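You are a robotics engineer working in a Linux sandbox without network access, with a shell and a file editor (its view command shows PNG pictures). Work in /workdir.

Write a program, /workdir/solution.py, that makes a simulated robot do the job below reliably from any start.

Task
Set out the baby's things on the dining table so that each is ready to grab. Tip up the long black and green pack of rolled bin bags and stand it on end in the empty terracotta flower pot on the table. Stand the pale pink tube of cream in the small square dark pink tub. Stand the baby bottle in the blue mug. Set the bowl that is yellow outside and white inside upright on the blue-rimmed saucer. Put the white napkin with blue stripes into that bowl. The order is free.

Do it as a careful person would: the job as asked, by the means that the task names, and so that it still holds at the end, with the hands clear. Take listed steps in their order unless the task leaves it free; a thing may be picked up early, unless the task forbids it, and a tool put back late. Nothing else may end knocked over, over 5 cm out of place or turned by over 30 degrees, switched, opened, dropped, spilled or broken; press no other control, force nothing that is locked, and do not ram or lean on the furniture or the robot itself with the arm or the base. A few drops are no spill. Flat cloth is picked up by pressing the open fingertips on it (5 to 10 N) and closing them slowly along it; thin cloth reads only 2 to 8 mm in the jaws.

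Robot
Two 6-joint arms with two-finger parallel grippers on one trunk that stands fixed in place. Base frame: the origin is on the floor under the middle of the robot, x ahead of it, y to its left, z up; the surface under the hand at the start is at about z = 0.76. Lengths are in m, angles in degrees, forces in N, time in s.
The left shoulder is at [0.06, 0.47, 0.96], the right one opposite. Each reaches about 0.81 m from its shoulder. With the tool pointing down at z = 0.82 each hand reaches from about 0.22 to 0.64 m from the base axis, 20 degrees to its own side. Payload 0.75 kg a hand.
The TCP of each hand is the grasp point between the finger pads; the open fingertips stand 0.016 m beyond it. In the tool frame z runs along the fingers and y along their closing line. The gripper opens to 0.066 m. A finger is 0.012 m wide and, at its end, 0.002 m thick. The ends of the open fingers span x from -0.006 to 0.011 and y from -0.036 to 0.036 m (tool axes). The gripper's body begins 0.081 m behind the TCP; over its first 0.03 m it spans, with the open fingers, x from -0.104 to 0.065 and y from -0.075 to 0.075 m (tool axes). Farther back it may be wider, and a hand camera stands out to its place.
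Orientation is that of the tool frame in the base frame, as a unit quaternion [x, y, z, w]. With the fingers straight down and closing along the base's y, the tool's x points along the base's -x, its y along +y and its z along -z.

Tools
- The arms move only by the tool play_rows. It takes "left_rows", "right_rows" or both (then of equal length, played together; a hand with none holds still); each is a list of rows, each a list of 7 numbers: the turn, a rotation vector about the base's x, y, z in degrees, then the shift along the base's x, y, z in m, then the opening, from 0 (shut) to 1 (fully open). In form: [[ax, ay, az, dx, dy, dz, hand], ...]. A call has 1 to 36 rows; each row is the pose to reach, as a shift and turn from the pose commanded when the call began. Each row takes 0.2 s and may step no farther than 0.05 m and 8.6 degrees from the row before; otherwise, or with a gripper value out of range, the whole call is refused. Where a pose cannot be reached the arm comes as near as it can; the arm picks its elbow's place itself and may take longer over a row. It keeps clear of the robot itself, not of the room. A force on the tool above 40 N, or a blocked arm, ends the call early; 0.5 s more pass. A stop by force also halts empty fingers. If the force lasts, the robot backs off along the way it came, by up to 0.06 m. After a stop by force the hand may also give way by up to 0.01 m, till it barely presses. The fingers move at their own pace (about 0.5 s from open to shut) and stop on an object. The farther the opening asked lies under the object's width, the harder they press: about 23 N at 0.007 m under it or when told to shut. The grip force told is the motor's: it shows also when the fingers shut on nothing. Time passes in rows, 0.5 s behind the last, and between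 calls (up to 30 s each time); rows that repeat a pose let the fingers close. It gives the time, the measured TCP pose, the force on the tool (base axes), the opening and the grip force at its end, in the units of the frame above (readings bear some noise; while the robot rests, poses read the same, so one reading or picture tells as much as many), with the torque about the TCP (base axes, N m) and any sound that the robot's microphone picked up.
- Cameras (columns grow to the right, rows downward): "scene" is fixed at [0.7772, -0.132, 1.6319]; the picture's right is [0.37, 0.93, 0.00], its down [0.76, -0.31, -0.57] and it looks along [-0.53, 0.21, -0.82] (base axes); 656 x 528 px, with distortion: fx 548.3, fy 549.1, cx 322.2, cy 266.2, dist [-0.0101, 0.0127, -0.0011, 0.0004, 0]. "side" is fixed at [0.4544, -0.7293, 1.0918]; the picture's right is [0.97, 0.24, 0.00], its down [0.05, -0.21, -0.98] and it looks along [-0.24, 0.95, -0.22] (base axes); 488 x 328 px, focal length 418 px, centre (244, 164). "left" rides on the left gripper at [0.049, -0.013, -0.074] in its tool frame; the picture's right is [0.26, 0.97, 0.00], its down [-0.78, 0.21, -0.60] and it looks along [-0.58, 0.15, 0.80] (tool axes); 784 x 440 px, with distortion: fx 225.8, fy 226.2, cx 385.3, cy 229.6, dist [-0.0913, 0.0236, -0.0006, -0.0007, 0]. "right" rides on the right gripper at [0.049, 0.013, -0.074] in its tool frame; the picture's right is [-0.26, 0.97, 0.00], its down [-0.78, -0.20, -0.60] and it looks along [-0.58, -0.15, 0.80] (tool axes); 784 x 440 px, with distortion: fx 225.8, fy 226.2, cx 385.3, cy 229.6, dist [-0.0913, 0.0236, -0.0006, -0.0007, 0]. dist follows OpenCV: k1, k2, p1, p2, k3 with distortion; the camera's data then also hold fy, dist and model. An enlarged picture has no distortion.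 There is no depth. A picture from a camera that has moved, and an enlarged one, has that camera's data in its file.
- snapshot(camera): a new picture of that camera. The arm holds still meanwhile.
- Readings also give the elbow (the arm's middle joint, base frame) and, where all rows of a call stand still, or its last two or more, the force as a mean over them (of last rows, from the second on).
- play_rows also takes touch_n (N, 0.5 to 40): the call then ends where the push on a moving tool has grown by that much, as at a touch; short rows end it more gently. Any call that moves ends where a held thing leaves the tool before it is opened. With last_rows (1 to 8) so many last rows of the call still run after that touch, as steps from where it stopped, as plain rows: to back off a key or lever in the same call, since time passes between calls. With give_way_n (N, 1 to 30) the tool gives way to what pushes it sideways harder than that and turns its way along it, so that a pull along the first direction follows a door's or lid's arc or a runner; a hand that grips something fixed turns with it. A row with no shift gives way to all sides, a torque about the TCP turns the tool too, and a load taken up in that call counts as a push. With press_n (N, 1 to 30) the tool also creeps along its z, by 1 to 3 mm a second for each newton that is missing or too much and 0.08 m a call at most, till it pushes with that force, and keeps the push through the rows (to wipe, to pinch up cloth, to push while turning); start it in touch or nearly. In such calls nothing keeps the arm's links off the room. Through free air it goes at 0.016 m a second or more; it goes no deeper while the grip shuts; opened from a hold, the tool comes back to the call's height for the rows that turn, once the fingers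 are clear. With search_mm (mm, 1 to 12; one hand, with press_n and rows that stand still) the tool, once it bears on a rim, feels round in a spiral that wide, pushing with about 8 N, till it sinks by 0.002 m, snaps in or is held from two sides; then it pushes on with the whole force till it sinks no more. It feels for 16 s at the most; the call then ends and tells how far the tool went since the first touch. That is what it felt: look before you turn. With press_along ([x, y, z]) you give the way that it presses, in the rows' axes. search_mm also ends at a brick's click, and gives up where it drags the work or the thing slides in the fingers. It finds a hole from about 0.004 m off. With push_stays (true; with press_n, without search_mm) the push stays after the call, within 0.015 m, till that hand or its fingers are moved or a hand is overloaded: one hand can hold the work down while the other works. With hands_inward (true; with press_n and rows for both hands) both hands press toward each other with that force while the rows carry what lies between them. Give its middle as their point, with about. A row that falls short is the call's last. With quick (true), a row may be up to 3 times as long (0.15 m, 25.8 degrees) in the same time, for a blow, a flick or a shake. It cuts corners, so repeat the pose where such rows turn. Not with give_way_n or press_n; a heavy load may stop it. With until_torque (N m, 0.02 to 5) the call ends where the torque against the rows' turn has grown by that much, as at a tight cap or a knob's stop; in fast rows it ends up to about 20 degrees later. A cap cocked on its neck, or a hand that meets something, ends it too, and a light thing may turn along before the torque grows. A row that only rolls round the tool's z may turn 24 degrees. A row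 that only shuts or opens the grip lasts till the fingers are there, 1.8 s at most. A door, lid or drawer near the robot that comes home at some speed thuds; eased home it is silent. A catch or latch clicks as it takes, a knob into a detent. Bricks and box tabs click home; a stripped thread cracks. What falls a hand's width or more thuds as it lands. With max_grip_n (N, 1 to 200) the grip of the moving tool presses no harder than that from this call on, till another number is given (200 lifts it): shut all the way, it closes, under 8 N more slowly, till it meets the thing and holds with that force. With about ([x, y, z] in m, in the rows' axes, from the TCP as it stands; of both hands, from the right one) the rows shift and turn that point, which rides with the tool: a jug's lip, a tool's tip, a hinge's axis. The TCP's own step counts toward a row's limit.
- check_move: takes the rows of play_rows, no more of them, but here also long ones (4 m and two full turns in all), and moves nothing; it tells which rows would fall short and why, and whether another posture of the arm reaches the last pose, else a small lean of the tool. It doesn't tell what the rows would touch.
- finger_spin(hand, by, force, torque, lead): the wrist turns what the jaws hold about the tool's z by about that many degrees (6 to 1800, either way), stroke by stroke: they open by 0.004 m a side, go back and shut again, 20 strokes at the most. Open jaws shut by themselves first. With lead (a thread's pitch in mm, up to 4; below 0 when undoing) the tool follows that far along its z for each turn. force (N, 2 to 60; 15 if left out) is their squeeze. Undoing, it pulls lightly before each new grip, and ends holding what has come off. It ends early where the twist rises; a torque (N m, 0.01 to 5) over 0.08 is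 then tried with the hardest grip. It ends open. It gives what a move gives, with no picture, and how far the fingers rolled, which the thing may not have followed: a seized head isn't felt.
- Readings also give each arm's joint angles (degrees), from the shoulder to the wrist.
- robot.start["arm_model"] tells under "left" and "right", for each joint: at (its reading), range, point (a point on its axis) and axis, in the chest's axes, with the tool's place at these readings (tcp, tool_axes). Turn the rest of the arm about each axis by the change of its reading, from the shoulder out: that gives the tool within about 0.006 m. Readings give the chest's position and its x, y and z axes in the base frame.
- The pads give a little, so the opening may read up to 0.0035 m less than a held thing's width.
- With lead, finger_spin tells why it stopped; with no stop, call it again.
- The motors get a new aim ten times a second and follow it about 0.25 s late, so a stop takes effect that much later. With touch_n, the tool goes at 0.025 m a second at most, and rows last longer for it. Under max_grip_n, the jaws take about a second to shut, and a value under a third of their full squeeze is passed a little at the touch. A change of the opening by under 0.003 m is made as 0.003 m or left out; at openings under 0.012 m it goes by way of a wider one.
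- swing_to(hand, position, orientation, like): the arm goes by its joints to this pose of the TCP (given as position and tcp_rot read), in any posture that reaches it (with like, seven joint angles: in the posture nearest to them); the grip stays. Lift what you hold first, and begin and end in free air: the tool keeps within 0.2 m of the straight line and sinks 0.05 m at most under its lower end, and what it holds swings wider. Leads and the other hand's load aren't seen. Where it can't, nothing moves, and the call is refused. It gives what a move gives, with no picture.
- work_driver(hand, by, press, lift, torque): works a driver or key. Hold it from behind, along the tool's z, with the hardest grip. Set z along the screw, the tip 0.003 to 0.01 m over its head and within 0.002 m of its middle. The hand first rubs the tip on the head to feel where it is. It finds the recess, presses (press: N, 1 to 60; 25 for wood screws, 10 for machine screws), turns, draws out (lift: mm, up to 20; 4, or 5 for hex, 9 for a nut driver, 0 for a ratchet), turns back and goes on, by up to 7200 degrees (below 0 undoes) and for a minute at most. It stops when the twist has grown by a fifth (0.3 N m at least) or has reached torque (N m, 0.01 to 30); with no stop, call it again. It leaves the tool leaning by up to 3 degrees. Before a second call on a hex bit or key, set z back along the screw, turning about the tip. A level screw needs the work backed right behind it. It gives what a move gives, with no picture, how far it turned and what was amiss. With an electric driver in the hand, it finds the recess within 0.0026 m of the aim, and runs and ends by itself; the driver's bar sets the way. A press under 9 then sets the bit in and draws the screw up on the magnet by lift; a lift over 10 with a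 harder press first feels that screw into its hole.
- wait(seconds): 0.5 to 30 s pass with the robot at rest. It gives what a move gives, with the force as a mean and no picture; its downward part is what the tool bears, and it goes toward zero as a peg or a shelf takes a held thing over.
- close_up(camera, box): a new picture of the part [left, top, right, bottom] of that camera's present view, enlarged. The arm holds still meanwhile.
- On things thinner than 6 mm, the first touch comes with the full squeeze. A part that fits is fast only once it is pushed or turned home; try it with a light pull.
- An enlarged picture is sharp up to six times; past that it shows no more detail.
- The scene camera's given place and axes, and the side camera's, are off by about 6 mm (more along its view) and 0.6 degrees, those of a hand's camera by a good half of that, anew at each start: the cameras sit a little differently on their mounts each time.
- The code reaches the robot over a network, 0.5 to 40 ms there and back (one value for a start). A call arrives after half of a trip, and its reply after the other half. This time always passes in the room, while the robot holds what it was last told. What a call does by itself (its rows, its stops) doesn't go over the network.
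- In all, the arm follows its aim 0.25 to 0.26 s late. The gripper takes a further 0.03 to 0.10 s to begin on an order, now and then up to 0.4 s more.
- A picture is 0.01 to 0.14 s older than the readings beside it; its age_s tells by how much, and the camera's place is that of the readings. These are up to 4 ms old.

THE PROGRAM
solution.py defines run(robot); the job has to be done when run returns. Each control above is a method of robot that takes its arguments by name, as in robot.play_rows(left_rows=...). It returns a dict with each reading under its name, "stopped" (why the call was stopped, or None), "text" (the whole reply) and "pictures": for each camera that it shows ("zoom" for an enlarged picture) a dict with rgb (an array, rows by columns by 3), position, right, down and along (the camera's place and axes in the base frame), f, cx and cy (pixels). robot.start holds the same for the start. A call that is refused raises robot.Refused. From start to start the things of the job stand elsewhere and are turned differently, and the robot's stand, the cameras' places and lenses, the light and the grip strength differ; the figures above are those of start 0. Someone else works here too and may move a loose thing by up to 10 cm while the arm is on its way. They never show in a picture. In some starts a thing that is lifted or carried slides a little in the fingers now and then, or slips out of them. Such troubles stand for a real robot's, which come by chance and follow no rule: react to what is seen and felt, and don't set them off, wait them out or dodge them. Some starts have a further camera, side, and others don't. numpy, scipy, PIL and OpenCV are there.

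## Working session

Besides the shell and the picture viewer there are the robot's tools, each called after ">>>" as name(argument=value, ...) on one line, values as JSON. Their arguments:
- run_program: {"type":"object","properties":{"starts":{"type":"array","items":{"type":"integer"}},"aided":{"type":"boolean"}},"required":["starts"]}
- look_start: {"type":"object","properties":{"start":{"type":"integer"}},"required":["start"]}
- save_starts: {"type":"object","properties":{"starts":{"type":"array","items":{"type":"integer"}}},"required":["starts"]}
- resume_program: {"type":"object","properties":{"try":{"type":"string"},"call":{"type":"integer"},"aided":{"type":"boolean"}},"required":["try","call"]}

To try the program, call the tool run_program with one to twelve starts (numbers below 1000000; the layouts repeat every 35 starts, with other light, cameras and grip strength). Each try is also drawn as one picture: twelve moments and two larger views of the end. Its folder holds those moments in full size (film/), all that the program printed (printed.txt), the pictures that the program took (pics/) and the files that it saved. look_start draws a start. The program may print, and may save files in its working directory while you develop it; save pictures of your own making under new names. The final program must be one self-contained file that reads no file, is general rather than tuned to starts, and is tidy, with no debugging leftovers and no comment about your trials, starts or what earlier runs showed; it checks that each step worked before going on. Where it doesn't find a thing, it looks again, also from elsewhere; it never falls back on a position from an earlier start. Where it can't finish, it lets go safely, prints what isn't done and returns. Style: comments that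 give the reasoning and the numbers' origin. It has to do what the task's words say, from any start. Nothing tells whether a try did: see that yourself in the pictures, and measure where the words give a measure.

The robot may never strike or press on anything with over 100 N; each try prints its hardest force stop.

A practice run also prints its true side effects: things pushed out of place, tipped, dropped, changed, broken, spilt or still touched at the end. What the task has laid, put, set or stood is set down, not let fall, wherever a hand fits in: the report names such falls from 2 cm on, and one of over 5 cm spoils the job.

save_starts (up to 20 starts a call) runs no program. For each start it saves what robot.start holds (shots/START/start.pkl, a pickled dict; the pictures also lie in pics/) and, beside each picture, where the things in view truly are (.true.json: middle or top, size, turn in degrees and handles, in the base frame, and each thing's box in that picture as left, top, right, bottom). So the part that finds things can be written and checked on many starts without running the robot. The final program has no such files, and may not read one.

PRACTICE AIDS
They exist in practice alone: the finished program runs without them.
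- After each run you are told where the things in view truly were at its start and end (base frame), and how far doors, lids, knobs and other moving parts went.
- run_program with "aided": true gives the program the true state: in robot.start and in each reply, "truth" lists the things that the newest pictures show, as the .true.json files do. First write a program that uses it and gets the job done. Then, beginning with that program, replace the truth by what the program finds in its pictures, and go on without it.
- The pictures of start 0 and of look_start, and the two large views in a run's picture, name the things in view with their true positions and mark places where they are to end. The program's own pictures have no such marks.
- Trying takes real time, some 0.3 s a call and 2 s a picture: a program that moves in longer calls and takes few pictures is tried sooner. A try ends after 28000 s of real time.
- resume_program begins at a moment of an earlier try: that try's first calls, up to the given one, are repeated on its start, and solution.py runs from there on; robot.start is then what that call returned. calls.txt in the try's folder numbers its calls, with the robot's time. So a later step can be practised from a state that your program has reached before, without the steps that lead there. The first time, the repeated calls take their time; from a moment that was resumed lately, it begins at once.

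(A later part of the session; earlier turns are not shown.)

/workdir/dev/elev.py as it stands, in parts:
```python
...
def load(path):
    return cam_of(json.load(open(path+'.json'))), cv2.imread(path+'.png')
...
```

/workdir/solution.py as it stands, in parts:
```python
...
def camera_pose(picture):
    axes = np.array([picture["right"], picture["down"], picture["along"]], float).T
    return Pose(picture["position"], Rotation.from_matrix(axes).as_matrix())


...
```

>>> run_program(starts=[105,106,107,108,109,110,111,112,113,114,115,116])

```text
start 105: the program ran to its end; ended at 383 s after 254 calls; force stops 0; side effects: none; picture: runs/034_start105/film.png
truly, at the start (base frame, m): roll of bin bags middle [0.229, 0.16, 0.786], turned -90.0 degrees; flower pot top [0.37, 0.16, 0.767], turned -90.0 degrees; hand cream tube middle [0.323, -0.073, 0.815], turned -96.0 degrees; pink caddy top [0.323, 0.027, 0.764], turned 118.0 degrees; baby bottle middle [0.28, -0.149, 0.842], turned 12.0 degrees; tea mug top [0.41, -0.138, 0.765], turned 89.0 degrees; breakfast bowl middle [0.536, 0.071, 0.793], turned -9.0 degrees; saucer middle [0.27, 0.35, 0.769], turned -90.0 degrees; napkin middle [0.431, 0.421, 0.762], its own corners [[0.347, 0.47, 0.76], [0.347, 0.47, 0.761], [0.346, 0.469, 0.761], [0.347, 0.47, 0.761]], 28% lying open; tea mug middle [0.41, -0.124, 0.805], turned 89.0 degrees; sponge caddy middle [0.323, 0.027, 0.792], turned 118.0 degrees; flower pot middle [0.37, 0.16, 0.814], turned -90.0 degrees; tissue middle [0.375, 0.545, 0.837], its own corners [[0.286, 0.588, 0.828], [0.296, 0.481, 0.837], [0.465, 0.503, 0.828], [0.455, 0.608, 0.836]], 84% lying open; pompom toy middle [0.584, 0.441, 0.79]; tissue box middle [0.375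, 0.545, 0.794], turned -90.0 degrees; charm magnet middle [0.42, 0.694, 1.017], turned 0.0 degrees
truly, at the end (base frame, m): roll of bin bags middle [0.383, 0.179, 0.861], turned -116.0 degrees; hand cream tube middle [0.322, 0.025, 0.819], turned -84.0 degrees; pink caddy top [0.323, 0.027, 0.764], turned 118.0 degrees; baby bottle middle [0.415, -0.135, 0.854], turned -10.0 degrees; tea mug top [0.41, -0.138, 0.765], turned 89.0 degrees; breakfast bowl middle [0.269, 0.349, 0.8], turned -87.0 degrees; saucer middle [0.27, 0.35, 0.769], turned -90.0 degrees; napkin middle [0.268, 0.355, 0.788], its own corners [[0.258, 0.389, 0.791], [0.293, 0.385, 0.791], [0.31, 0.386, 0.817], [0.293, 0.401, 0.824]], 10% lying open; flower pot middle [0.37, 0.16, 0.814], turned -90.0 degrees; charm magnet middle [0.22, 0.694, 1.023], turned 0.0 degrees; tissue middle [0.375, 0.545, 0.837], its own corners [[0.286, 0.588, 0.828], [0.296, 0.481, 0.837], [0.465, 0.503, 0.828], [0.455, 0.608, 0.836]], 84% lying open; charm magnet middle [0.275, 0.694, 1.042], turned 0.0 degrees; tea mug middle [0.41, -0.124, 0.805], turned 89.0 degrees; tissue box middle [0.375, 0.545, 0.794], turned -90.0 degrees; charm magnet middle [0.34, 0.694, 1.023], turned 0.0 degrees; sponge caddy middle [0.323, 0.027, 0.792], turned 118.0 degrees
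Trouble: stopped in row 13 (left hand): the held thing left the tool; the commanded pose is now the measured one
All five things are set out.

start 106: the program ran to its end; ended at 278 s after 198 calls; force stops 0; side effects: none; picture: runs/034_start106/film.png
truly, at the start (base frame, m): roll of bin bags middle [0.229, 0.16, 0.786], turned -90.0 degrees; flower pot top [0.341, 0.191, 0.767], turned -94.0 degrees; hand cream tube middle [0.23, 0.024, 0.815], turned 100.0 degrees; pink caddy top [0.342, 0.036, 0.764], turned -15.0 degrees; baby bottle middle [0.272, -0.13, 0.842], turned 141.0 degrees; tea mug top [0.37, -0.1, 0.765], turned -90.0 degrees; breakfast bowl middle [0.527, 0.008, 0.793], turned 138.0 degrees; saucer middle [0.261, 0.387, 0.769], turned -5.0 degrees; napkin middle [0.431, 0.421, 0.762], its own corners [[0.347, 0.47, 0.76], [0.347, 0.47, 0.761], [0.346, 0.469, 0.761], [0.347, 0.47, 0.761]], 28% lying open; tea mug middle [0.37, -0.114, 0.805], turned -90.0 degrees; sponge caddy middle [0.342, 0.036, 0.792], turned -15.0 degrees; flower pot middle [0.341, 0.191, 0.814], turned -94.0 degrees; tissue middle [0.375, 0.545, 0.837], its own corners [[0.286, 0.588, 0.828], [0.296, 0.481, 0.837], [0.465, 0.503, 0.828], [0.455, 0.608, 0.836]], 84% lying open; tissue box middle [0.375, 0.545, 0.794], turned -90.0 degrees; charm magnet middle [0.275, 0.694, 1.042], turned 0.0 degrees; charm magnet middle [0.34, 0.694, 1.023], turned 0.0 degrees
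truly, at the end (base frame, m): roll of bin bags middle [0.352, 0.172, 0.861], turned -63.0 degrees; hand cream tube middle [0.343, 0.034, 0.819], turned 126.0 degrees; baby bottle middle [0.371, -0.099, 0.854], turned 153.0 degrees; tea mug top [0.37, -0.1, 0.765], turned -90.0 degrees; breakfast bowl middle [0.262, 0.386, 0.8], turned -16.0 degrees; saucer middle [0.261, 0.387, 0.769], turned -5.0 degrees; napkin middle [0.266, 0.386, 0.796], its own corners [[0.301, 0.417, 0.797], [0.296, 0.415, 0.791], [0.283, 0.387, 0.786], [0.279, 0.436, 0.803]], 14% lying open; flower pot middle [0.341, 0.191, 0.814], turned -94.0 degrees; charm magnet middle [0.22, 0.694, 1.023], turned 0.0 degrees; tissue middle [0.375, 0.545, 0.837], its own corners [[0.286, 0.588, 0.828], [0.296, 0.481, 0.837], [0.465, 0.503, 0.828], [0.455, 0.608, 0.836]], 84% lying open; charm magnet middle [0.275, 0.694, 1.042], turned 0.0 degrees; tissue box middle [0.375, 0.545, 0.794], turned -90.0 degrees; charm magnet middle [0.34, 0.694, 1.023], turned 0.0 degrees; tea mug middle [0.37, -0.114, 0.805], turned -90.0 degrees; sponge caddy middle [0.342, 0.036, 0.792], turned -15.0 degrees; tea towel middle [0.238, 0.756, 1.124], its own corners [[0.139, 0.693, 1.121], [0.146, 0.693, 1.123], [0.144, 0.695, 1.123], [0.143, 0.706, 1.126]], 27% lying open
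All five things are set out.

start 107: the program ran to its end; ended at 337 s after 224 calls; force stops 0; side effects: none; picture: runs/034_start107/film.png
truly, at the start (base frame, m): roll of bin bags middle [0.229, 0.16, 0.786], turned -90.0 degrees; flower pot top [0.371, 0.17, 0.767], turned 72.0 degrees; hand cream tube middle [0.282, -0.05, 0.815], turned 119.0 degrees; pink caddy top [0.34, 0.04, 0.764], turned 96.0 degrees; baby bottle middle [0.24, -0.163, 0.842], turned -86.0 degrees; tea mug top [0.472, -0.078, 0.765], turned -133.0 degrees; breakfast bowl middle [0.551, 0.143, 0.793], turned -58.0 degrees; saucer middle [0.27, 0.35, 0.769], turned -90.0 degrees; napkin middle [0.431, 0.421, 0.762], its own corners [[0.347, 0.47, 0.76], [0.347, 0.47, 0.761], [0.346, 0.469, 0.761], [0.347, 0.47, 0.761]], 28% lying open; flower pot middle [0.371, 0.17, 0.814], turned 72.0 degrees; sponge caddy middle [0.34, 0.04, 0.792], turned 96.0 degrees; tea mug middle [0.462, -0.089, 0.805], turned -133.0 degrees; tissue middle [0.375, 0.545, 0.837], its own corners [[0.286, 0.588, 0.828], [0.296, 0.481, 0.837], [0.465, 0.503, 0.828], [0.455, 0.608, 0.836]], 84% lying open; tissue box middle [0.375, 0.545, 0.794], turned -90.0 degrees; pompom toy middle [0.584, 0.441, 0.79]; charm magnet middle [0.34, 0.694, 1.023], turned 0.0 degrees
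truly, at the end (base frame, m): roll of bin bags middle [0.387, 0.186, 0.861], turned -129.0 degrees; hand cream tube middle [0.339, 0.04, 0.819], turned 129.0 degrees; baby bottle middle [0.473, -0.077, 0.854], turned -106.0 degrees; tea mug top [0.472, -0.077, 0.765], turned -133.0 degrees; breakfast bowl middle [0.272, 0.351, 0.8], turned -143.0 degrees; saucer middle [0.27, 0.35, 0.769], turned -90.0 degrees; napkin middle [0.27, 0.357, 0.791], its own corners [[0.295, 0.371, 0.776], [0.295, 0.369, 0.776], [0.284, 0.382, 0.78], [0.281, 0.409, 0.831]], 11% lying open; flower pot middle [0.371, 0.17, 0.814], turned 72.0 degrees; tissue middle [0.375, 0.545, 0.837], its own corners [[0.286, 0.588, 0.828], [0.296, 0.481, 0.837], [0.465, 0.503, 0.828], [0.455, 0.608, 0.836]], 84% lying open; charm magnet middle [0.22, 0.694, 1.023], turned 0.0 degrees; tissue box middle [0.375, 0.545, 0.794], turned -90.0 degrees; charm magnet middle [0.34, 0.694, 1.023], turned 0.0 degrees; sponge caddy middle [0.34, 0.04, 0.792], turned 96.0 degrees; tea towel middle [0.238, 0.756, 1.124], its own corners [[0.139, 0.693, 1.121], [0.146, 0.693, 1.123], [0.144, 0.695, 1.123], [0.143, 0.706, 1.126]], 27% lying open; charm magnet middle [0.42, 0.694, 1.017], turned 0.0 degrees
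All five things are set out.

start 108: the program ran to its end; ended at 285 s after 195 calls; force stops 0; side effects: none; picture: runs/034_start108/film.png
truly, at the start (base frame, m): roll of bin bags middle [0.279, 0.11, 0.786], turned -90.0 degrees; flower pot top [0.391, 0.092, 0.767], turned 171.0 degrees; hand cream tube middle [0.308, -0.083, 0.815], turned -109.0 degrees; pink caddy top [0.393, -0.047, 0.764], turned 168.0 degrees; baby bottle middle [0.325, -0.153, 0.842], turned 96.0 degrees; tea mug top [0.435, -0.195, 0.765], turned 13.0 degrees; breakfast bowl middle [0.599, 0.048, 0.793], turned 2.0 degrees; saucer middle [0.32, 0.3, 0.769], turned -90.0 degrees; napkin middle [0.481, 0.371, 0.762], its own corners [[0.397, 0.42, 0.76], [0.397, 0.42, 0.761], [0.396, 0.419, 0.761], [0.397, 0.42, 0.761]], 28% lying open; sponge caddy middle [0.393, -0.047, 0.792], turned 168.0 degrees; tea mug middle [0.449, -0.192, 0.805], turned 13.0 degrees; flower pot middle [0.391, 0.092, 0.814], turned 171.0 degrees
truly, at the end (base frame, m): roll of bin bags middle [0.376, 0.085, 0.854], turned 24.0 degrees; flower pot top [0.391, 0.092, 0.767], turned 171.0 degrees; hand cream tube middle [0.395, -0.045, 0.819], turned -2.0 degrees; pink caddy top [0.393, -0.047, 0.764], turned 168.0 degrees; baby bottle middle [0.436, -0.194, 0.854], turned 66.0 degrees; tea mug top [0.435, -0.195, 0.765], turned 13.0 degrees; breakfast bowl middle [0.32, 0.298, 0.8], turned -138.0 degrees; saucer middle [0.32, 0.3, 0.769], turned -90.0 degrees; napkin middle [0.316, 0.301, 0.791], its own corners [[0.356, 0.344, 0.826], [0.294, 0.299, 0.774], [0.308, 0.291, 0.775], [0.296, 0.335, 0.792]], 11% lying open; charm magnet middle [0.27, 0.644, 1.023], turned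 0.0 degrees; charm magnet middle [0.325, 0.644, 1.042], turned 0.0 degrees; tissue middle [0.425, 0.495, 0.837], its own corners [[0.336, 0.538, 0.828], [0.346, 0.431, 0.837], [0.514, 0.453, 0.828], [0.504, 0.558, 0.836]], 84% lying open; tea mug middle [0.449, -0.192, 0.805], turned 13.0 degrees; charm magnet middle [0.39, 0.644, 1.023], turned 0.0 degrees; flower pot middle [0.391, 0.092, 0.814], turned 171.0 degrees; tea towel middle [0.288, 0.706, 1.124], its own corners [[0.189, 0.643, 1.121], [0.196, 0.643, 1.123], [0.194, 0.645, 1.123], [0.193, 0.656, 1.126]], 27% lying open
All five things are set out.

start 109: the program ran to its end; ended at 485 s after 283 calls; force stops 0; side effects: none; picture: runs/034_start109/film.png
truly, at the start (base frame, m): roll of bin bags middle [0.235, 0.157, 0.786], turned 83.0 degrees; flower pot top [0.359, 0.153, 0.767], turned -4.0 degrees; hand cream tube middle [0.244, -0.031, 0.815], turned 154.0 degrees; pink caddy top [0.351, 0.026, 0.764], turned 78.0 degrees; baby bottle middle [0.232, -0.119, 0.842], turned -29.0 degrees; tea mug top [0.374, -0.118, 0.765], turned 79.0 degrees; breakfast bowl middle [0.527, 0.147, 0.793], turned -22.0 degrees; saucer middle [0.263, 0.365, 0.769], turned -80.0 degrees; napkin middle [0.431, 0.421, 0.762], its own corners [[0.347, 0.47, 0.76], [0.347, 0.47, 0.761], [0.346, 0.469, 0.761], [0.347, 0.47, 0.761]], 28% lying open; tea mug middle [0.377, -0.104, 0.805], turned 79.0 degrees; sponge caddy middle [0.351, 0.026, 0.792], turned 78.0 degrees; flower pot middle [0.359, 0.153, 0.814], turned -4.0 degrees; tissue middle [0.375, 0.545, 0.837], its own corners [[0.286, 0.588, 0.828], [0.296, 0.481, 0.837], [0.464, 0.503, 0.828], [0.454, 0.608, 0.836]], 84% lying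 open; tissue box middle [0.375, 0.545, 0.794], turned -90.0 degrees; pompom toy middle [0.584, 0.441, 0.79]; charm magnet middle [0.42, 0.694, 1.017], turned 0.0 degrees
truly, at the end (base frame, m): roll of bin bags middle [0.34, 0.138, 0.86], turned 37.0 degrees; flower pot top [0.359, 0.153, 0.767], turned -4.0 degrees; hand cream tube middle [0.353, 0.023, 0.819], turned 161.0 degrees; pink caddy top [0.353, 0.025, 0.764], turned 80.0 degrees; baby bottle middle [0.375, -0.116, 0.854], turned -58.0 degrees; tea mug top [0.375, -0.116, 0.765], turned 77.0 degrees; breakfast bowl middle [0.262, 0.365, 0.8], turned -98.0 degrees; saucer middle [0.263, 0.365, 0.769], turned -80.0 degrees; napkin middle [0.262, 0.36, 0.785], its own corners [[0.288, 0.381, 0.775], [0.282, 0.391, 0.774], [0.27, 0.396, 0.774], [0.271, 0.393, 0.775]], 8% lying open; flower pot middle [0.359, 0.153, 0.814], turned -4.0 degrees; tissue middle [0.375, 0.545, 0.837], its own corners [[0.286, 0.588, 0.828], [0.296, 0.481, 0.837], [0.464, 0.503, 0.828], [0.454, 0.608, 0.836]], 84% lying open; charm magnet middle [0.22, 0.694, 1.023], turned 0.0 degrees; charm magnet middle [0.275, 0.694, 1.042], turned 0.0 degrees; tea mug middle [0.378, -0.102, 0.805], turned 77.0 degrees; tissue box middle [0.375, 0.545, 0.794], turned -90.0 degrees; charm magnet middle [0.34, 0.694, 1.023], turned 0.0 degrees
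Trouble: stopped in row 13 (left hand): the held thing left the tool; the commanded pose is now the measured one
All five things are set out.

start 110: the program ran to its end; ended at 322 s after 228 calls; force stops 0; side effects: none; picture: runs/034_start110/film.png
truly, at the start (base frame, m): roll of bin bags middle [0.229, 0.11, 0.786], turned -90.0 degrees; flower pot top [0.34, 0.109, 0.767], turned -176.0 degrees; hand cream tube middle [0.239, -0.038, 0.815], turned 117.0 degrees; pink caddy top [0.338, -0.013, 0.764], turned -92.0 degrees; baby bottle middle [0.299, -0.157, 0.842], turned -176.0 degrees; tea mug top [0.402, -0.168, 0.765], turned -100.0 degrees; breakfast bowl middle [0.512, 0.034, 0.793], turned 2.0 degrees; saucer middle [0.27, 0.3, 0.769], turned -90.0 degrees; napkin middle [0.431, 0.371, 0.762], its own corners [[0.347, 0.42, 0.76], [0.347, 0.42, 0.761], [0.346, 0.419, 0.761], [0.347, 0.42, 0.761]], 28% lying open; sponge caddy middle [0.338, -0.013, 0.792], turned -92.0 degrees; flower pot middle [0.34, 0.109, 0.814], turned -176.0 degrees; tea mug middle [0.399, -0.182, 0.805], turned -100.0 degrees; tissue middle [0.375, 0.495, 0.837], its own corners [[0.286, 0.538, 0.828], [0.296, 0.431, 0.837], [0.464, 0.453, 0.828], [0.454, 0.558, 0.836]], 84% lying open; charm magnet middle [0.275, 0.644, 1.042], turned 0.0 degrees; tissue box middle [0.375, 0.495, 0.794], turned -90.0 degrees; charm magnet middle [0.34, 0.644, 1.023], turned 0.0 degrees
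truly, at the end (base frame, m): roll of bin bags middle [0.36, 0.12, 0.861], turned -142.0 degrees; flower pot top [0.343, 0.106, 0.767], turned -170.0 degrees; hand cream tube middle [0.339, -0.013, 0.819], turned 88.0 degrees; pink caddy top [0.338, -0.013, 0.764], turned -92.0 degrees; baby bottle middle [0.402, -0.167, 0.854], turned 166.0 degrees; tea mug top [0.402, -0.168, 0.765], turned -100.0 degrees; breakfast bowl middle [0.269, 0.299, 0.8], turned -53.0 degrees; saucer middle [0.27, 0.3, 0.769], turned -90.0 degrees; napkin middle [0.269, 0.304, 0.791], its own corners [[0.278, 0.328, 0.774], [0.302, 0.31, 0.785], [0.299, 0.324, 0.787], [0.295, 0.355, 0.839]], 11% lying open; charm magnet middle [0.22, 0.644, 1.023], turned 0.0 degrees; charm magnet middle [0.275, 0.644, 1.042], turned 0.0 degrees; tissue middle [0.375, 0.495, 0.837], its own corners [[0.286, 0.538, 0.828], [0.296, 0.431, 0.837], [0.464, 0.453, 0.828], [0.454, 0.558, 0.836]], 84% lying open; charm magnet middle [0.34, 0.644, 1.023], turned 0.0 degrees; flower pot middle [0.343, 0.106, 0.814], turned -170.0 degrees; tissue box middle [0.375, 0.495, 0.794], turned -90.0 degrees; tea mug middle [0.4, -0.182, 0.805], turned -100.0 degrees
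All five things are set out.

start 111: the program ran to its end; ended at 280 s after 203 calls; force stops 0; side effects: none; picture: runs/034_start111/film.png
truly, at the start (base frame, m): roll of bin bags middle [0.279, 0.11, 0.786], turned -90.0 degrees; flower pot top [0.416, 0.131, 0.767], turned -87.0 degrees; hand cream tube middle [0.305, -0.034, 0.815], turned 120.0 degrees; pink caddy top [0.477, -0.037, 0.764], turned -170.0 degrees; baby bottle middle [0.287, -0.196, 0.842], turned -52.0 degrees; tea mug top [0.444, -0.201, 0.765], turned 162.0 degrees; breakfast bowl middle [0.596, 0.107, 0.793], turned 83.0 degrees; saucer middle [0.32, 0.3, 0.769], turned -90.0 degrees; napkin middle [0.481, 0.371, 0.762], its own corners [[0.397, 0.42, 0.76], [0.397, 0.42, 0.761], [0.396, 0.419, 0.761], [0.397, 0.42, 0.761]], 28% lying open; tea mug middle [0.43, -0.197, 0.805], turned 162.0 degrees; sponge caddy middle [0.477, -0.037, 0.792], turned -170.0 degrees; flower pot middle [0.416, 0.131, 0.814], turned -87.0 degrees; tissue middle [0.425, 0.495, 0.837], its own corners [[0.336, 0.538, 0.828], [0.346, 0.431, 0.837], [0.514, 0.453, 0.828], [0.504, 0.558, 0.836]], 84% lying open; tissue box middle [0.425, 0.495, 0.794], turned -90.0 degrees; charm magnet middle [0.325, 0.644, 1.042], turned 0.0 degrees
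truly, at the end (base frame, m): roll of bin bags middle [0.426, 0.111, 0.861], turned -70.0 degrees; hand cream tube middle [0.478, -0.037, 0.819], turned 70.0 degrees; baby bottle middle [0.444, -0.201, 0.854], turned -63.0 degrees; tea mug top [0.444, -0.201, 0.765], turned 162.0 degrees; breakfast bowl middle [0.319, 0.301, 0.8], turned 24.0 degrees; saucer middle [0.32, 0.3, 0.769], turned -90.0 degrees; napkin middle [0.317, 0.311, 0.793], its own corners [[0.312, 0.336, 0.783], [0.295, 0.32, 0.778], [0.321, 0.351, 0.797], [0.339, 0.351, 0.808]], 11% lying open; charm magnet middle [0.27, 0.644, 1.023], turned 0.0 degrees; charm magnet middle [0.325, 0.644, 1.042], turned 0.0 degrees; tissue middle [0.425, 0.495, 0.837], its own corners [[0.336, 0.538, 0.828], [0.346, 0.431, 0.837], [0.514, 0.453, 0.828], [0.504, 0.558, 0.836]], 84% lying open; charm magnet middle [0.39, 0.644, 1.023], turned 0.0 degrees; flower pot middle [0.417, 0.131, 0.814], turned -88.0 degrees; tea towel middle [0.288, 0.706, 1.124], its own corners [[0.189, 0.643, 1.121], [0.196, 0.643, 1.123], [0.194, 0.645, 1.123], [0.193, 0.656, 1.126]], 27% lying open; tissue box middle [0.425, 0.495, 0.794], turned -90.0 degrees; tea mug middle [0.43, -0.197, 0.805], turned 162.0 degrees; charm magnet middle [0.47, 0.644, 1.017], turned 0.0 degrees
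All five things are set out.

start 112: the program ran to its end; ended at 313 s after 217 calls; force stops 0; side effects: none; picture: runs/034_start112/film.png
truly, at the start (base frame, m): roll of bin bags middle [0.229, 0.11, 0.786], turned -90.0 degrees; flower pot top [0.436, 0.173, 0.767], turned 0.0 degrees; hand cream tube middle [0.272, -0.126, 0.815], turned -127.0 degrees; pink caddy top [0.333, -0.014, 0.764], turned -108.0 degrees; baby bottle middle [0.248, -0.2, 0.842], turned 5.0 degrees; tea mug top [0.435, -0.154, 0.765], turned 22.0 degrees; breakfast bowl middle [0.464, -0.006, 0.793], turned -179.0 degrees; saucer middle [0.27, 0.3, 0.769], turned -90.0 degrees; napkin middle [0.431, 0.371, 0.762], its own corners [[0.347, 0.42, 0.76], [0.347, 0.42, 0.761], [0.346, 0.419, 0.761], [0.347, 0.42, 0.761]], 28% lying open; tea mug middle [0.448, -0.149, 0.805], turned 22.0 degrees; sponge caddy middle [0.333, -0.014, 0.792], turned -108.0 degrees; flower pot middle [0.436, 0.173, 0.814], turned 0.0 degrees; tissue middle [0.375, 0.495, 0.837], its own corners [[0.286, 0.538, 0.828], [0.296, 0.431, 0.837], [0.464, 0.453, 0.828], [0.454, 0.558, 0.836]], 84% lying open; tissue box middle [0.375, 0.495, 0.794], turned -90.0 degrees
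truly, at the end (base frame, m): roll of bin bags middle [0.419, 0.156, 0.86], turned 28.0 degrees; flower pot top [0.436, 0.173, 0.767], turned 0.0 degrees; hand cream tube middle [0.333, -0.011, 0.819], turned 123.0 degrees; pink caddy top [0.333, -0.014, 0.764], turned -108.0 degrees; baby bottle middle [0.438, -0.154, 0.854], turned -15.0 degrees; tea mug top [0.435, -0.154, 0.765], turned 22.0 degrees; breakfast bowl middle [0.272, 0.297, 0.8], turned -25.0 degrees; saucer middle [0.27, 0.3, 0.769], turned -90.0 degrees; napkin middle [0.27, 0.303, 0.79], its own corners [[0.276, 0.325, 0.774], [0.268, 0.327, 0.774], [0.293, 0.343, 0.806], [0.308, 0.339, 0.819]], 12% lying open; charm magnet middle [0.22, 0.644, 1.023], turned 0.0 degrees; charm magnet middle [0.275, 0.644, 1.042], turned 0.0 degrees; tissue middle [0.375, 0.495, 0.837], its own corners [[0.286, 0.538, 0.828], [0.296, 0.431, 0.837], [0.464, 0.453, 0.828], [0.454, 0.558, 0.836]], 84% lying open; charm magnet middle [0.34, 0.644, 1.023], turned 0.0 degrees; tissue box middle [0.375, 0.495, 0.794], turned -90.0 degrees; flower pot middle [0.436, 0.173, 0.814], turned 0.0 degrees; tea towel middle [0.238, 0.706, 1.124], its own corners [[0.139, 0.643, 1.121], [0.146, 0.643, 1.123], [0.144, 0.645, 1.123], [0.143, 0.656, 1.126]], 27% lying open
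All five things are set out.

start 113: the program ran to its end; ended at 284 s after 210 calls; force stops 0; side effects: none; picture: runs/034_start113/film.png
truly, at the start (base frame, m): roll of bin bags middle [0.245, 0.161, 0.786], turned 86.0 degrees; flower pot top [0.489, 0.208, 0.767], turned 147.0 degrees; hand cream tube middle [0.266, -0.001, 0.815], turned 158.0 degrees; pink caddy top [0.366, 0.028, 0.764], turned 174.0 degrees; baby bottle middle [0.257, -0.167, 0.842], turned 3.0 degrees; tea mug top [0.398, -0.13, 0.765], turned -82.0 degrees; breakfast bowl middle [0.542, 0.012, 0.793], turned 111.0 degrees; saucer middle [0.27, 0.35, 0.769], turned -90.0 degrees; napkin middle [0.431, 0.421, 0.762], its own corners [[0.347, 0.47, 0.76], [0.347, 0.47, 0.761], [0.346, 0.469, 0.761], [0.347, 0.47, 0.761]], 28% lying open; sponge caddy middle [0.366, 0.028, 0.792], turned 174.0 degrees; tea mug middle [0.4, -0.144, 0.805], turned -82.0 degrees; flower pot middle [0.489, 0.208, 0.814], turned 147.0 degrees; tissue middle [0.375, 0.545, 0.837], its own corners [[0.286, 0.588, 0.828], [0.296, 0.481, 0.837], [0.464, 0.503, 0.828], [0.454, 0.608, 0.836]], 84% lying open; tissue box middle [0.375, 0.545, 0.794], turned -90.0 degrees; pompom toy middle [0.584, 0.441, 0.79]; charm magnet middle [0.34, 0.694, 1.023], turned 0.0 degrees
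truly, at the end (base frame, m): roll of bin bags middle [0.511, 0.209, 0.861], turned 10.0 degrees; flower pot top [0.489, 0.209, 0.767], turned 146.0 degrees; hand cream tube middle [0.365, 0.029, 0.819], turned 174.0 degrees; baby bottle middle [0.4, -0.129, 0.854], turned -8.0 degrees; tea mug top [0.398, -0.13, 0.765], turned -82.0 degrees; breakfast bowl middle [0.269, 0.351, 0.8], turned -90.0 degrees; saucer middle [0.27, 0.35, 0.769], turned -90.0 degrees; napkin middle [0.278, 0.357, 0.796], its own corners [[0.272, 0.405, 0.807], [0.3, 0.405, 0.84], [0.308, 0.401, 0.851], [0.315, 0.371, 0.836]], 12% lying open; tissue middle [0.375, 0.545, 0.837], its own corners [[0.286, 0.588, 0.828], [0.296, 0.481, 0.837], [0.464, 0.503, 0.828], [0.454, 0.608, 0.836]], 84% lying open; charm magnet middle [0.22, 0.694, 1.023], turned 0.0 degrees; charm magnet middle [0.275, 0.694, 1.042], turned 0.0 degrees; tissue box middle [0.375, 0.545, 0.794], turned -90.0 degrees; charm magnet middle [0.34, 0.694, 1.023], turned 0.0 degrees; tea mug middle [0.4, -0.144, 0.805], turned -82.0 degrees; flower pot middle [0.489, 0.209, 0.814], turned 146.0 degrees; sponge caddy middle [0.366, 0.028, 0.792], turned 174.0 degrees
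All five things are set out.

start 114: the program ran to its end; ended at 302 s after 209 calls; force stops 0; side effects: none; picture: runs/034_start114/film.png
truly, at the start (base frame, m): roll of bin bags middle [0.279, 0.16, 0.786], turned -90.0 degrees; flower pot top [0.502, 0.204, 0.767], turned -67.0 degrees; hand cream tube middle [0.343, 0.108, 0.815], turned -178.0 degrees; pink caddy top [0.405, 0.007, 0.764], turned -70.0 degrees; baby bottle middle [0.329, -0.112, 0.842], turned 116.0 degrees; tea mug top [0.419, -0.149, 0.765], turned 91.0 degrees; breakfast bowl middle [0.553, -0.066, 0.793], turned -6.0 degrees; saucer middle [0.314, 0.356, 0.769], turned -89.0 degrees; napkin middle [0.481, 0.421, 0.762], its own corners [[0.397, 0.47, 0.76], [0.397, 0.47, 0.761], [0.396, 0.469, 0.761], [0.397, 0.47, 0.761]], 28% lying open; tea mug middle [0.419, -0.135, 0.805], turned 91.0 degrees; sponge caddy middle [0.405, 0.007, 0.792], turned -70.0 degrees; flower pot middle [0.502, 0.204, 0.814], turned -67.0 degrees; tissue middle [0.425, 0.545, 0.837], its own corners [[0.336, 0.588, 0.828], [0.346, 0.481, 0.837], [0.514, 0.503, 0.828], [0.504, 0.608, 0.836]], 84% lying open; tissue box middle [0.425, 0.545, 0.794], turned -90.0 degrees; pompom toy middle [0.634, 0.441, 0.79]; charm magnet middle [0.39, 0.694, 1.023], turned 0.0 degrees
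truly, at the end (base frame, m): roll of bin bags middle [0.518, 0.188, 0.861], turned -47.0 degrees; flower pot top [0.502, 0.204, 0.767], turned -67.0 degrees; hand cream tube middle [0.407, 0.007, 0.819], turned 160.0 degrees; pink caddy top [0.405, 0.007, 0.764], turned -70.0 degrees; baby bottle middle [0.421, -0.148, 0.854], turned 116.0 degrees; tea mug top [0.42, -0.148, 0.765], turned 90.0 degrees; breakfast bowl middle [0.315, 0.354, 0.8], turned -117.0 degrees; saucer middle [0.314, 0.356, 0.769], turned -89.0 degrees; napkin middle [0.32, 0.36, 0.791], its own corners [[0.324, 0.343, 0.774], [0.34, 0.386, 0.789], [0.336, 0.41, 0.834], [0.352, 0.394, 0.835]], 10% lying open; charm magnet middle [0.27, 0.694, 1.023], turned 0.0 degrees; charm magnet middle [0.325, 0.694, 1.042], turned 0.0 degrees; tea mug middle [0.42, -0.134, 0.805], turned 90.0 degrees; tissue middle [0.425, 0.545, 0.837], its own corners [[0.336, 0.588, 0.828], [0.346, 0.481, 0.837], [0.514, 0.503, 0.828], [0.504, 0.608, 0.836]], 84% lying open; charm magnet middle [0.39, 0.694, 1.023], turned 0.0 degrees; tissue box middle [0.425, 0.545, 0.794], turned -90.0 degrees; flower pot middle [0.502, 0.204, 0.814], turned -67.0 degrees
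All five things are set out.

start 115: the program ran to its end; ended at 346 s after 225 calls; force stops 0; side effects: none; picture: runs/034_start115/film.png
truly, at the start (base frame, m): roll of bin bags middle [0.229, 0.16, 0.786], turned -90.0 degrees; flower pot top [0.37, 0.16, 0.767], turned -90.0 degrees; hand cream tube middle [0.238, 0.03, 0.815], turned -178.0 degrees; pink caddy top [0.356, 0.023, 0.764], turned -136.0 degrees; baby bottle middle [0.235, -0.161, 0.842], turned -163.0 degrees; tea mug top [0.396, -0.137, 0.765], turned 175.0 degrees; breakfast bowl middle [0.564, 0.11, 0.793], turned -168.0 degrees; saucer middle [0.269, 0.376, 0.769], turned -89.0 degrees; napkin middle [0.431, 0.421, 0.762], its own corners [[0.347, 0.47, 0.76], [0.347, 0.47, 0.761], [0.346, 0.469, 0.761], [0.347, 0.47, 0.761]], 28% lying open; tea mug middle [0.382, -0.136, 0.805], turned 175.0 degrees; sponge caddy middle [0.356, 0.023, 0.792], turned -136.0 degrees; flower pot middle [0.37, 0.16, 0.814], turned -90.0 degrees; tissue middle [0.375, 0.545, 0.837], its own corners [[0.286, 0.588, 0.828], [0.296, 0.481, 0.837], [0.464, 0.503, 0.828], [0.454, 0.608, 0.836]], 84% lying open; tissue box middle [0.375, 0.545, 0.794], turned -90.0 degrees; pompom toy middle [0.584, 0.441, 0.79]
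truly, at the end (base frame, m): roll of bin bags middle [0.39, 0.172, 0.861], turned -152.0 degrees; flower pot top [0.371, 0.159, 0.767], turned -88.0 degrees; hand cream tube middle [0.356, 0.023, 0.819], turned -146.0 degrees; pink caddy top [0.356, 0.023, 0.764], turned -136.0 degrees; baby bottle middle [0.396, -0.135, 0.854], turned 160.0 degrees; tea mug top [0.396, -0.137, 0.765], turned 175.0 degrees; breakfast bowl middle [0.27, 0.374, 0.8], turned 45.0 degrees; saucer middle [0.269, 0.376, 0.769], turned -89.0 degrees; napkin middle [0.26, 0.376, 0.796], its own corners [[0.292, 0.394, 0.78], [0.281, 0.404, 0.774], [0.25, 0.417, 0.803], [0.304, 0.402, 0.791]], 12% lying open; flower pot middle [0.371, 0.159, 0.814], turned -88.0 degrees; charm magnet middle [0.22, 0.694, 1.023], turned 0.0 degrees; tissue middle [0.375, 0.545, 0.837], its own corners [[0.286, 0.588, 0.828], [0.296, 0.481, 0.837], [0.464, 0.503, 0.828], [0.454, 0.608, 0.836]], 84% lying open; tea mug middle [0.382, -0.136, 0.805], turned 175.0 degrees; charm magnet middle [0.275, 0.694, 1.042], turned 0.0 degrees; tissue box middle [0.375, 0.545, 0.794], turned -90.0 degrees; charm magnet middle [0.34, 0.694, 1.023], turned 0.0 degrees
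All five things are set out.

start 116: the program ran to its end; ended at 281 s after 196 calls; force stops 0; side effects: none; picture: runs/034_start116/film.png
truly, at the start (base frame, m): roll of bin bags middle [0.312, 0.146, 0.786], turned 86.0 degrees; flower pot top [0.42, 0.16, 0.767], turned -90.0 degrees; hand cream tube middle [0.304, -0.052, 0.815], turned 32.0 degrees; pink caddy top [0.411, 0.024, 0.764], turned 74.0 degrees; baby bottle middle [0.289, -0.167, 0.842], turned 67.0 degrees; tea mug top [0.436, -0.143, 0.765], turned 88.0 degrees; breakfast bowl middle [0.601, 0.137, 0.793], turned -97.0 degrees; saucer middle [0.305, 0.39, 0.769], turned 174.0 degrees; napkin middle [0.481, 0.421, 0.762], its own corners [[0.397, 0.47, 0.76], [0.397, 0.47, 0.761], [0.396, 0.469, 0.761], [0.397, 0.47, 0.761]], 28% lying open; sponge caddy middle [0.411, 0.024, 0.792], turned 74.0 degrees; tea mug middle [0.436, -0.129, 0.805], turned 88.0 degrees; flower pot middle [0.42, 0.16, 0.814], turned -90.0 degrees; tissue middle [0.425, 0.545, 0.837], its own corners [[0.336, 0.588, 0.828], [0.346, 0.481, 0.837], [0.515, 0.503, 0.828], [0.505, 0.608, 0.836]], 84% lying open; charm magnet middle [0.325, 0.694, 1.042], turned 0.0 degrees; tissue box middle [0.425, 0.545, 0.794], turned -90.0 degrees; charm magnet middle [0.27, 0.694, 1.023], turned 0.0 degrees
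truly, at the end (base frame, m): roll of bin bags middle [0.423, 0.138, 0.861], turned 101.0 degrees; hand cream tube middle [0.412, 0.025, 0.819], turned 43.0 degrees; pink caddy top [0.411, 0.024, 0.764], turned 74.0 degrees; baby bottle middle [0.439, -0.141, 0.854], turned 44.0 degrees; tea mug top [0.436, -0.143, 0.765], turned 89.0 degrees; breakfast bowl middle [0.306, 0.389, 0.8], turned 114.0 degrees; saucer middle [0.305, 0.39, 0.769], turned 174.0 degrees; napkin middle [0.298, 0.403, 0.791], its own corners [[0.306, 0.429, 0.787], [0.293, 0.426, 0.786], [0.288, 0.445, 0.83], [0.286, 0.447, 0.837]], 11% lying open; flower pot middle [0.42, 0.16, 0.814], turned -90.0 degrees; charm magnet middle [0.27, 0.694, 1.023], turned 0.0 degrees; charm magnet middle [0.325, 0.694, 1.042], turned 0.0 degrees; tissue middle [0.425, 0.545, 0.837], its own corners [[0.336, 0.588, 0.828], [0.346, 0.481, 0.837], [0.515, 0.503, 0.828], [0.505, 0.608, 0.836]], 84% lying open; tea mug middle [0.436, -0.129, 0.805], turned 89.0 degrees; tissue box middle [0.425, 0.545, 0.794], turned -90.0 degrees; charm magnet middle [0.39, 0.694, 1.023], turned 0.0 degrees
All five things are set out.
```

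```bash
cd /workdir && md5sum solution.py runs/034_start105/solution.py && cat > dev/ends.py <<'E'
import sys,glob,json,cv2,numpy as np
tiles=[]
for d in sorted(glob.glob('runs/%s_start*'%sys.argv[1])):
    row=[]
    for cam,size in (('scene',(400,250)),('side',(400,250))):
        f=sorted(glob.glob(d+'/pics/*_%s.png'%cam))[-1]; im=cv2.imread(f)
        jf=f[:-4]+'.json'
        try: J=json.load(open(jf))
        except Exception: J=json.load(open(sorted(glob.glob(d+'/pics/*_%s.json'%cam))[0]))
        P=np.array([[x,y,z] for x in(.22,.53) for y in(-.22,.43) for z in(.76,.95)])-J['position']
        R=np.array([J['right'],J['down'],J['along']]); L=P@R.T; u=L[:,:2]/L[:,2:]*J['f']+[J['cx'],J['cy']]
        a=np.clip(u.min(0),0,None).astype(int); b=u.max(0).astype(int); c=im[a[1]:b[1],a[0]:b[0]]
        k=min(size[0]/c.shape[1],size[1]/c.shape[0]); c=cv2.resize(c,None,fx=k,fy=k,interpolation=cv2.INTER_CUBIC)[:size[1],:size[0]]
        row.append(np.pad(c,((0,size[1]-c.shape[0]),(0,size[0]-c.shape[1]),(0,0))))
    t=np.hstack(row); cv2.putText(t,d.split('start')[1],(4,18),0,.6,(0,255,255),2); tiles.append(t)
tiles+=[0*tiles[0]]*(len(tiles)%2)
cv2.imwrite('view/ends_%s.png'%sys.argv[1],np.vstack([np.hstack(tiles[i:i+2]) for i in range(0,len(tiles),2)]))
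E
python3 dev/ends.py 034 && echo ok
```

```text
53beca7bd5f04b9e4e1911fd6f7679c1  solution.py
53beca7bd5f04b9e4e1911fd6f7679c1  runs/034_start105/solution.py
ok
```

View /workdir/view/ends_034.png

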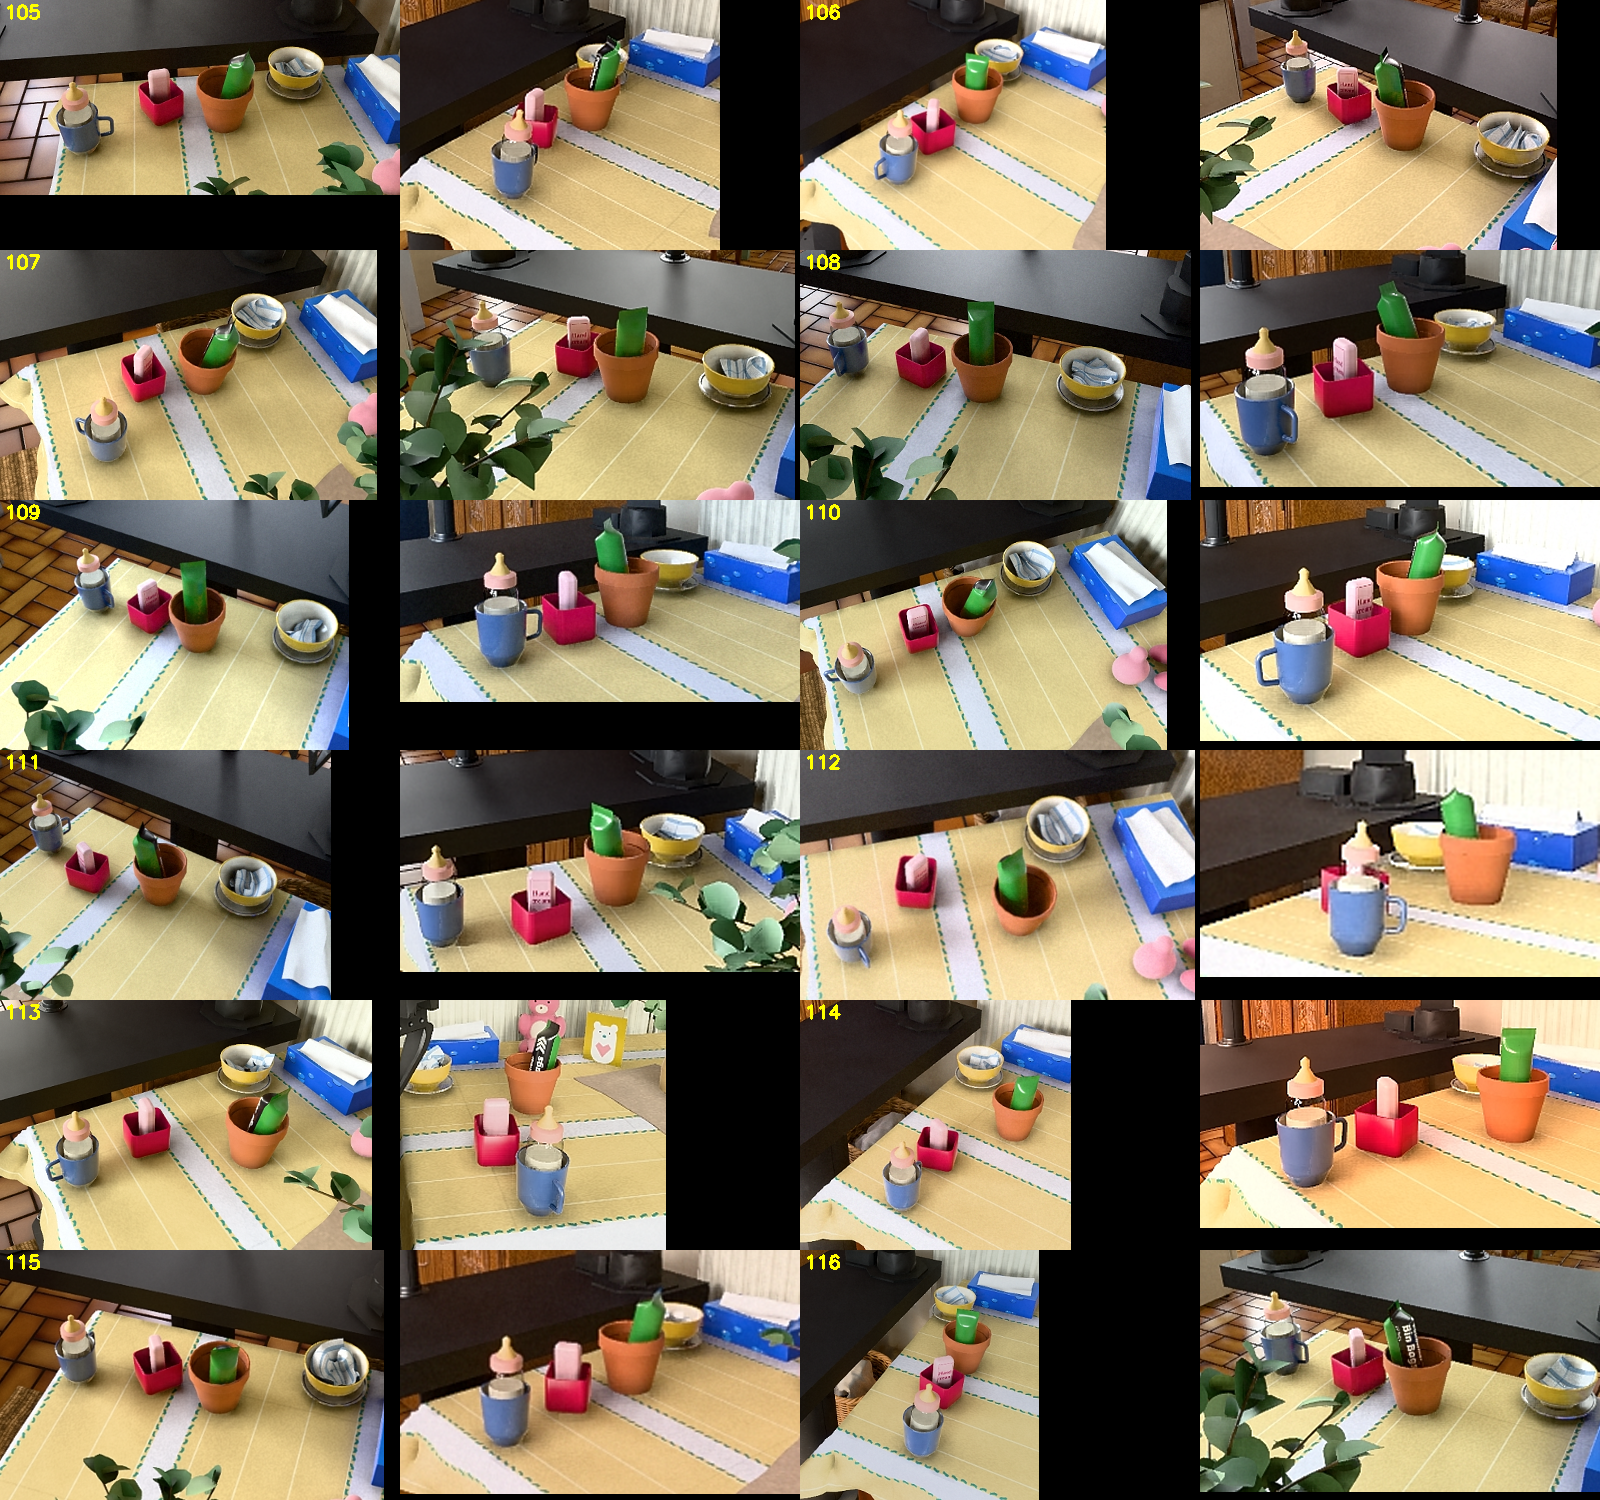

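```bash
cd /workdir && for s in 105 109; do echo == $s; n=$(grep -n -i "left the tool\|stopped" runs/034_start$s/calls.txt | head -1 | cut -d: -f1); if [ -n "$n" ]; then sed -n "$((n-4)),$((n+1))p" runs/034_start$s/calls.txt | cut -c1-200; else grep -n "press_n" runs/034_start$s/calls.txt | cut -c1-200; fi; done; head -3 runs/034_start105/calls.txt | cut -c1-200
```

```text
== 105
== 109
1 3.5 s play_rows
2 5.2 s play_rows
3 8.6 s play_rows
```

View /workdir/runs/034_start109/film.png

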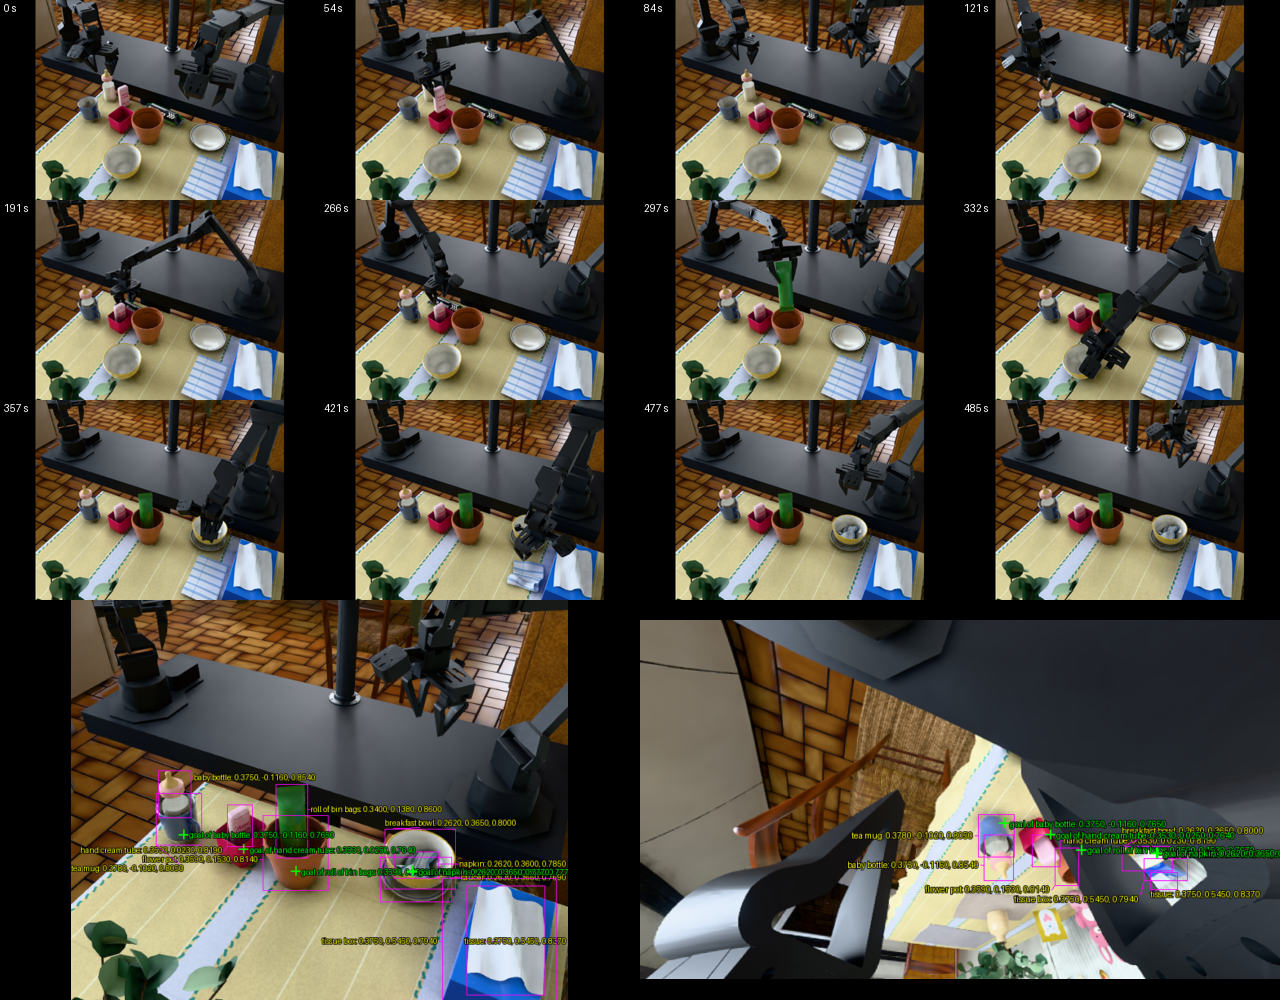

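```bash
cd /workdir && for s in 105 109; do echo == $s; tail -n 95 runs/034_start$s/calls.txt | awk '{printf "%s:%s%s ", $1,$2,($4=="snapshot"?"s":"")}'; echo; done; grep -h -B3 -A1 "REPLY.*row 13" runs/032_start8[28]/log.txt | cut -c1-200
```

```text
== 105
160:230.4s 161:235.8 162:235.8s 163:235.8s 164:235.8s 165:240.8 166:240.8s 167:240.9s 168:240.9s 169:243.1 170:243.1s 171:243.1s 172:243.2s 173:245.2 174:245.2s 175:245.3s 176:245.3s 177:247.5 178:249.6 179:251.3 180:251.3s 181:251.4s 182:251.4s 183:260.0 184:261.7 185:261.8s 186:261.8s 187:261.8s 188:263.9 189:263.9s 190:263.9s 191:264.0s 192:265.7 193:267.0 194:268.7 195:270.8 196:270.8s 197:270.8s 198:270.9s 199:276.8 200:276.8s 201:276.8s 202:276.9s 203:280.9 204:282.2 205:284.3 206:290.0 207:292.1 208:294.9 209:296.6 210:301.0 211:302.7 212:302.7s 213:302.8s 214:302.8s 215:307.1s 216:307.1s 217:307.2s 218:312.8 219:312.8s 220:312.9s 221:312.9s 222:319.2 223:319.2s 224:319.3s 225:319.3s 226:323.4 227:324.7 228:326.8 229:335.8 230:337.5 231:339.6 232:348.5 233:351.4 234:353.1 235:357.4 236:359.1 237:359.1s 238:359.1s 239:359.1s 240:363.2 241:365.9 242:367.6 243:370.3 244:373.5 245:373.6s 246:373.6s 247:373.6s 248:378.4 249:378.4s 250:378.4s 251:378.5s 252:382.5s 253:382.5s 254:382.6s 
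== 109
189:325.9 190:327.6 191:327.6s 192:327.6s 193:327.7s 194:329.6 195:329.6s 196:329.7s 197:329.7s 198:331.8 199:331.8s 200:331.9s 201:331.9s 202:334.2 203:336.3 204:338.1 205:338.1s 206:338.1s 207:338.1s 208:345.8 209:347.5 210:347.6s 211:347.6s 212:347.6s 213:349.8 214:349.8s 215:349.8s 216:349.9s 217:351.6 218:352.9 219:355.0 220:357.1 221:357.2s 222:357.2s 223:357.3s 224:361.8 225:361.8s 226:361.8s 227:361.9s 228:365.8 229:367.1 230:369.2 231:378.4 232:380.1 233:382.2 234:388.3 235:390.4 236:393.1 237:394.9 238:399.4 239:401.1 240:401.2s 241:401.2s 242:401.2s 243:406.6s 244:406.6s 245:406.7s 246:413.5 247:413.5s 248:413.6s 249:413.6s 250:418.9 251:420.6 252:420.6s 253:420.7s 254:420.7s 255:424.5 256:425.8 257:427.9 258:436.9 259:438.6 260:440.7 261:451.0 262:454.0 263:455.7 264:459.9 265:461.6 266:461.6s 267:461.7s 268:461.7s 269:466.0 270:468.7 271:471.1 272:473.8 273:476.7 274:476.7s 275:476.7s 276:476.8s 277:481.1 278:481.1s 279:481.2s 280:481.2s 281:485.3s 282:485.3s 283:485.4s 
```

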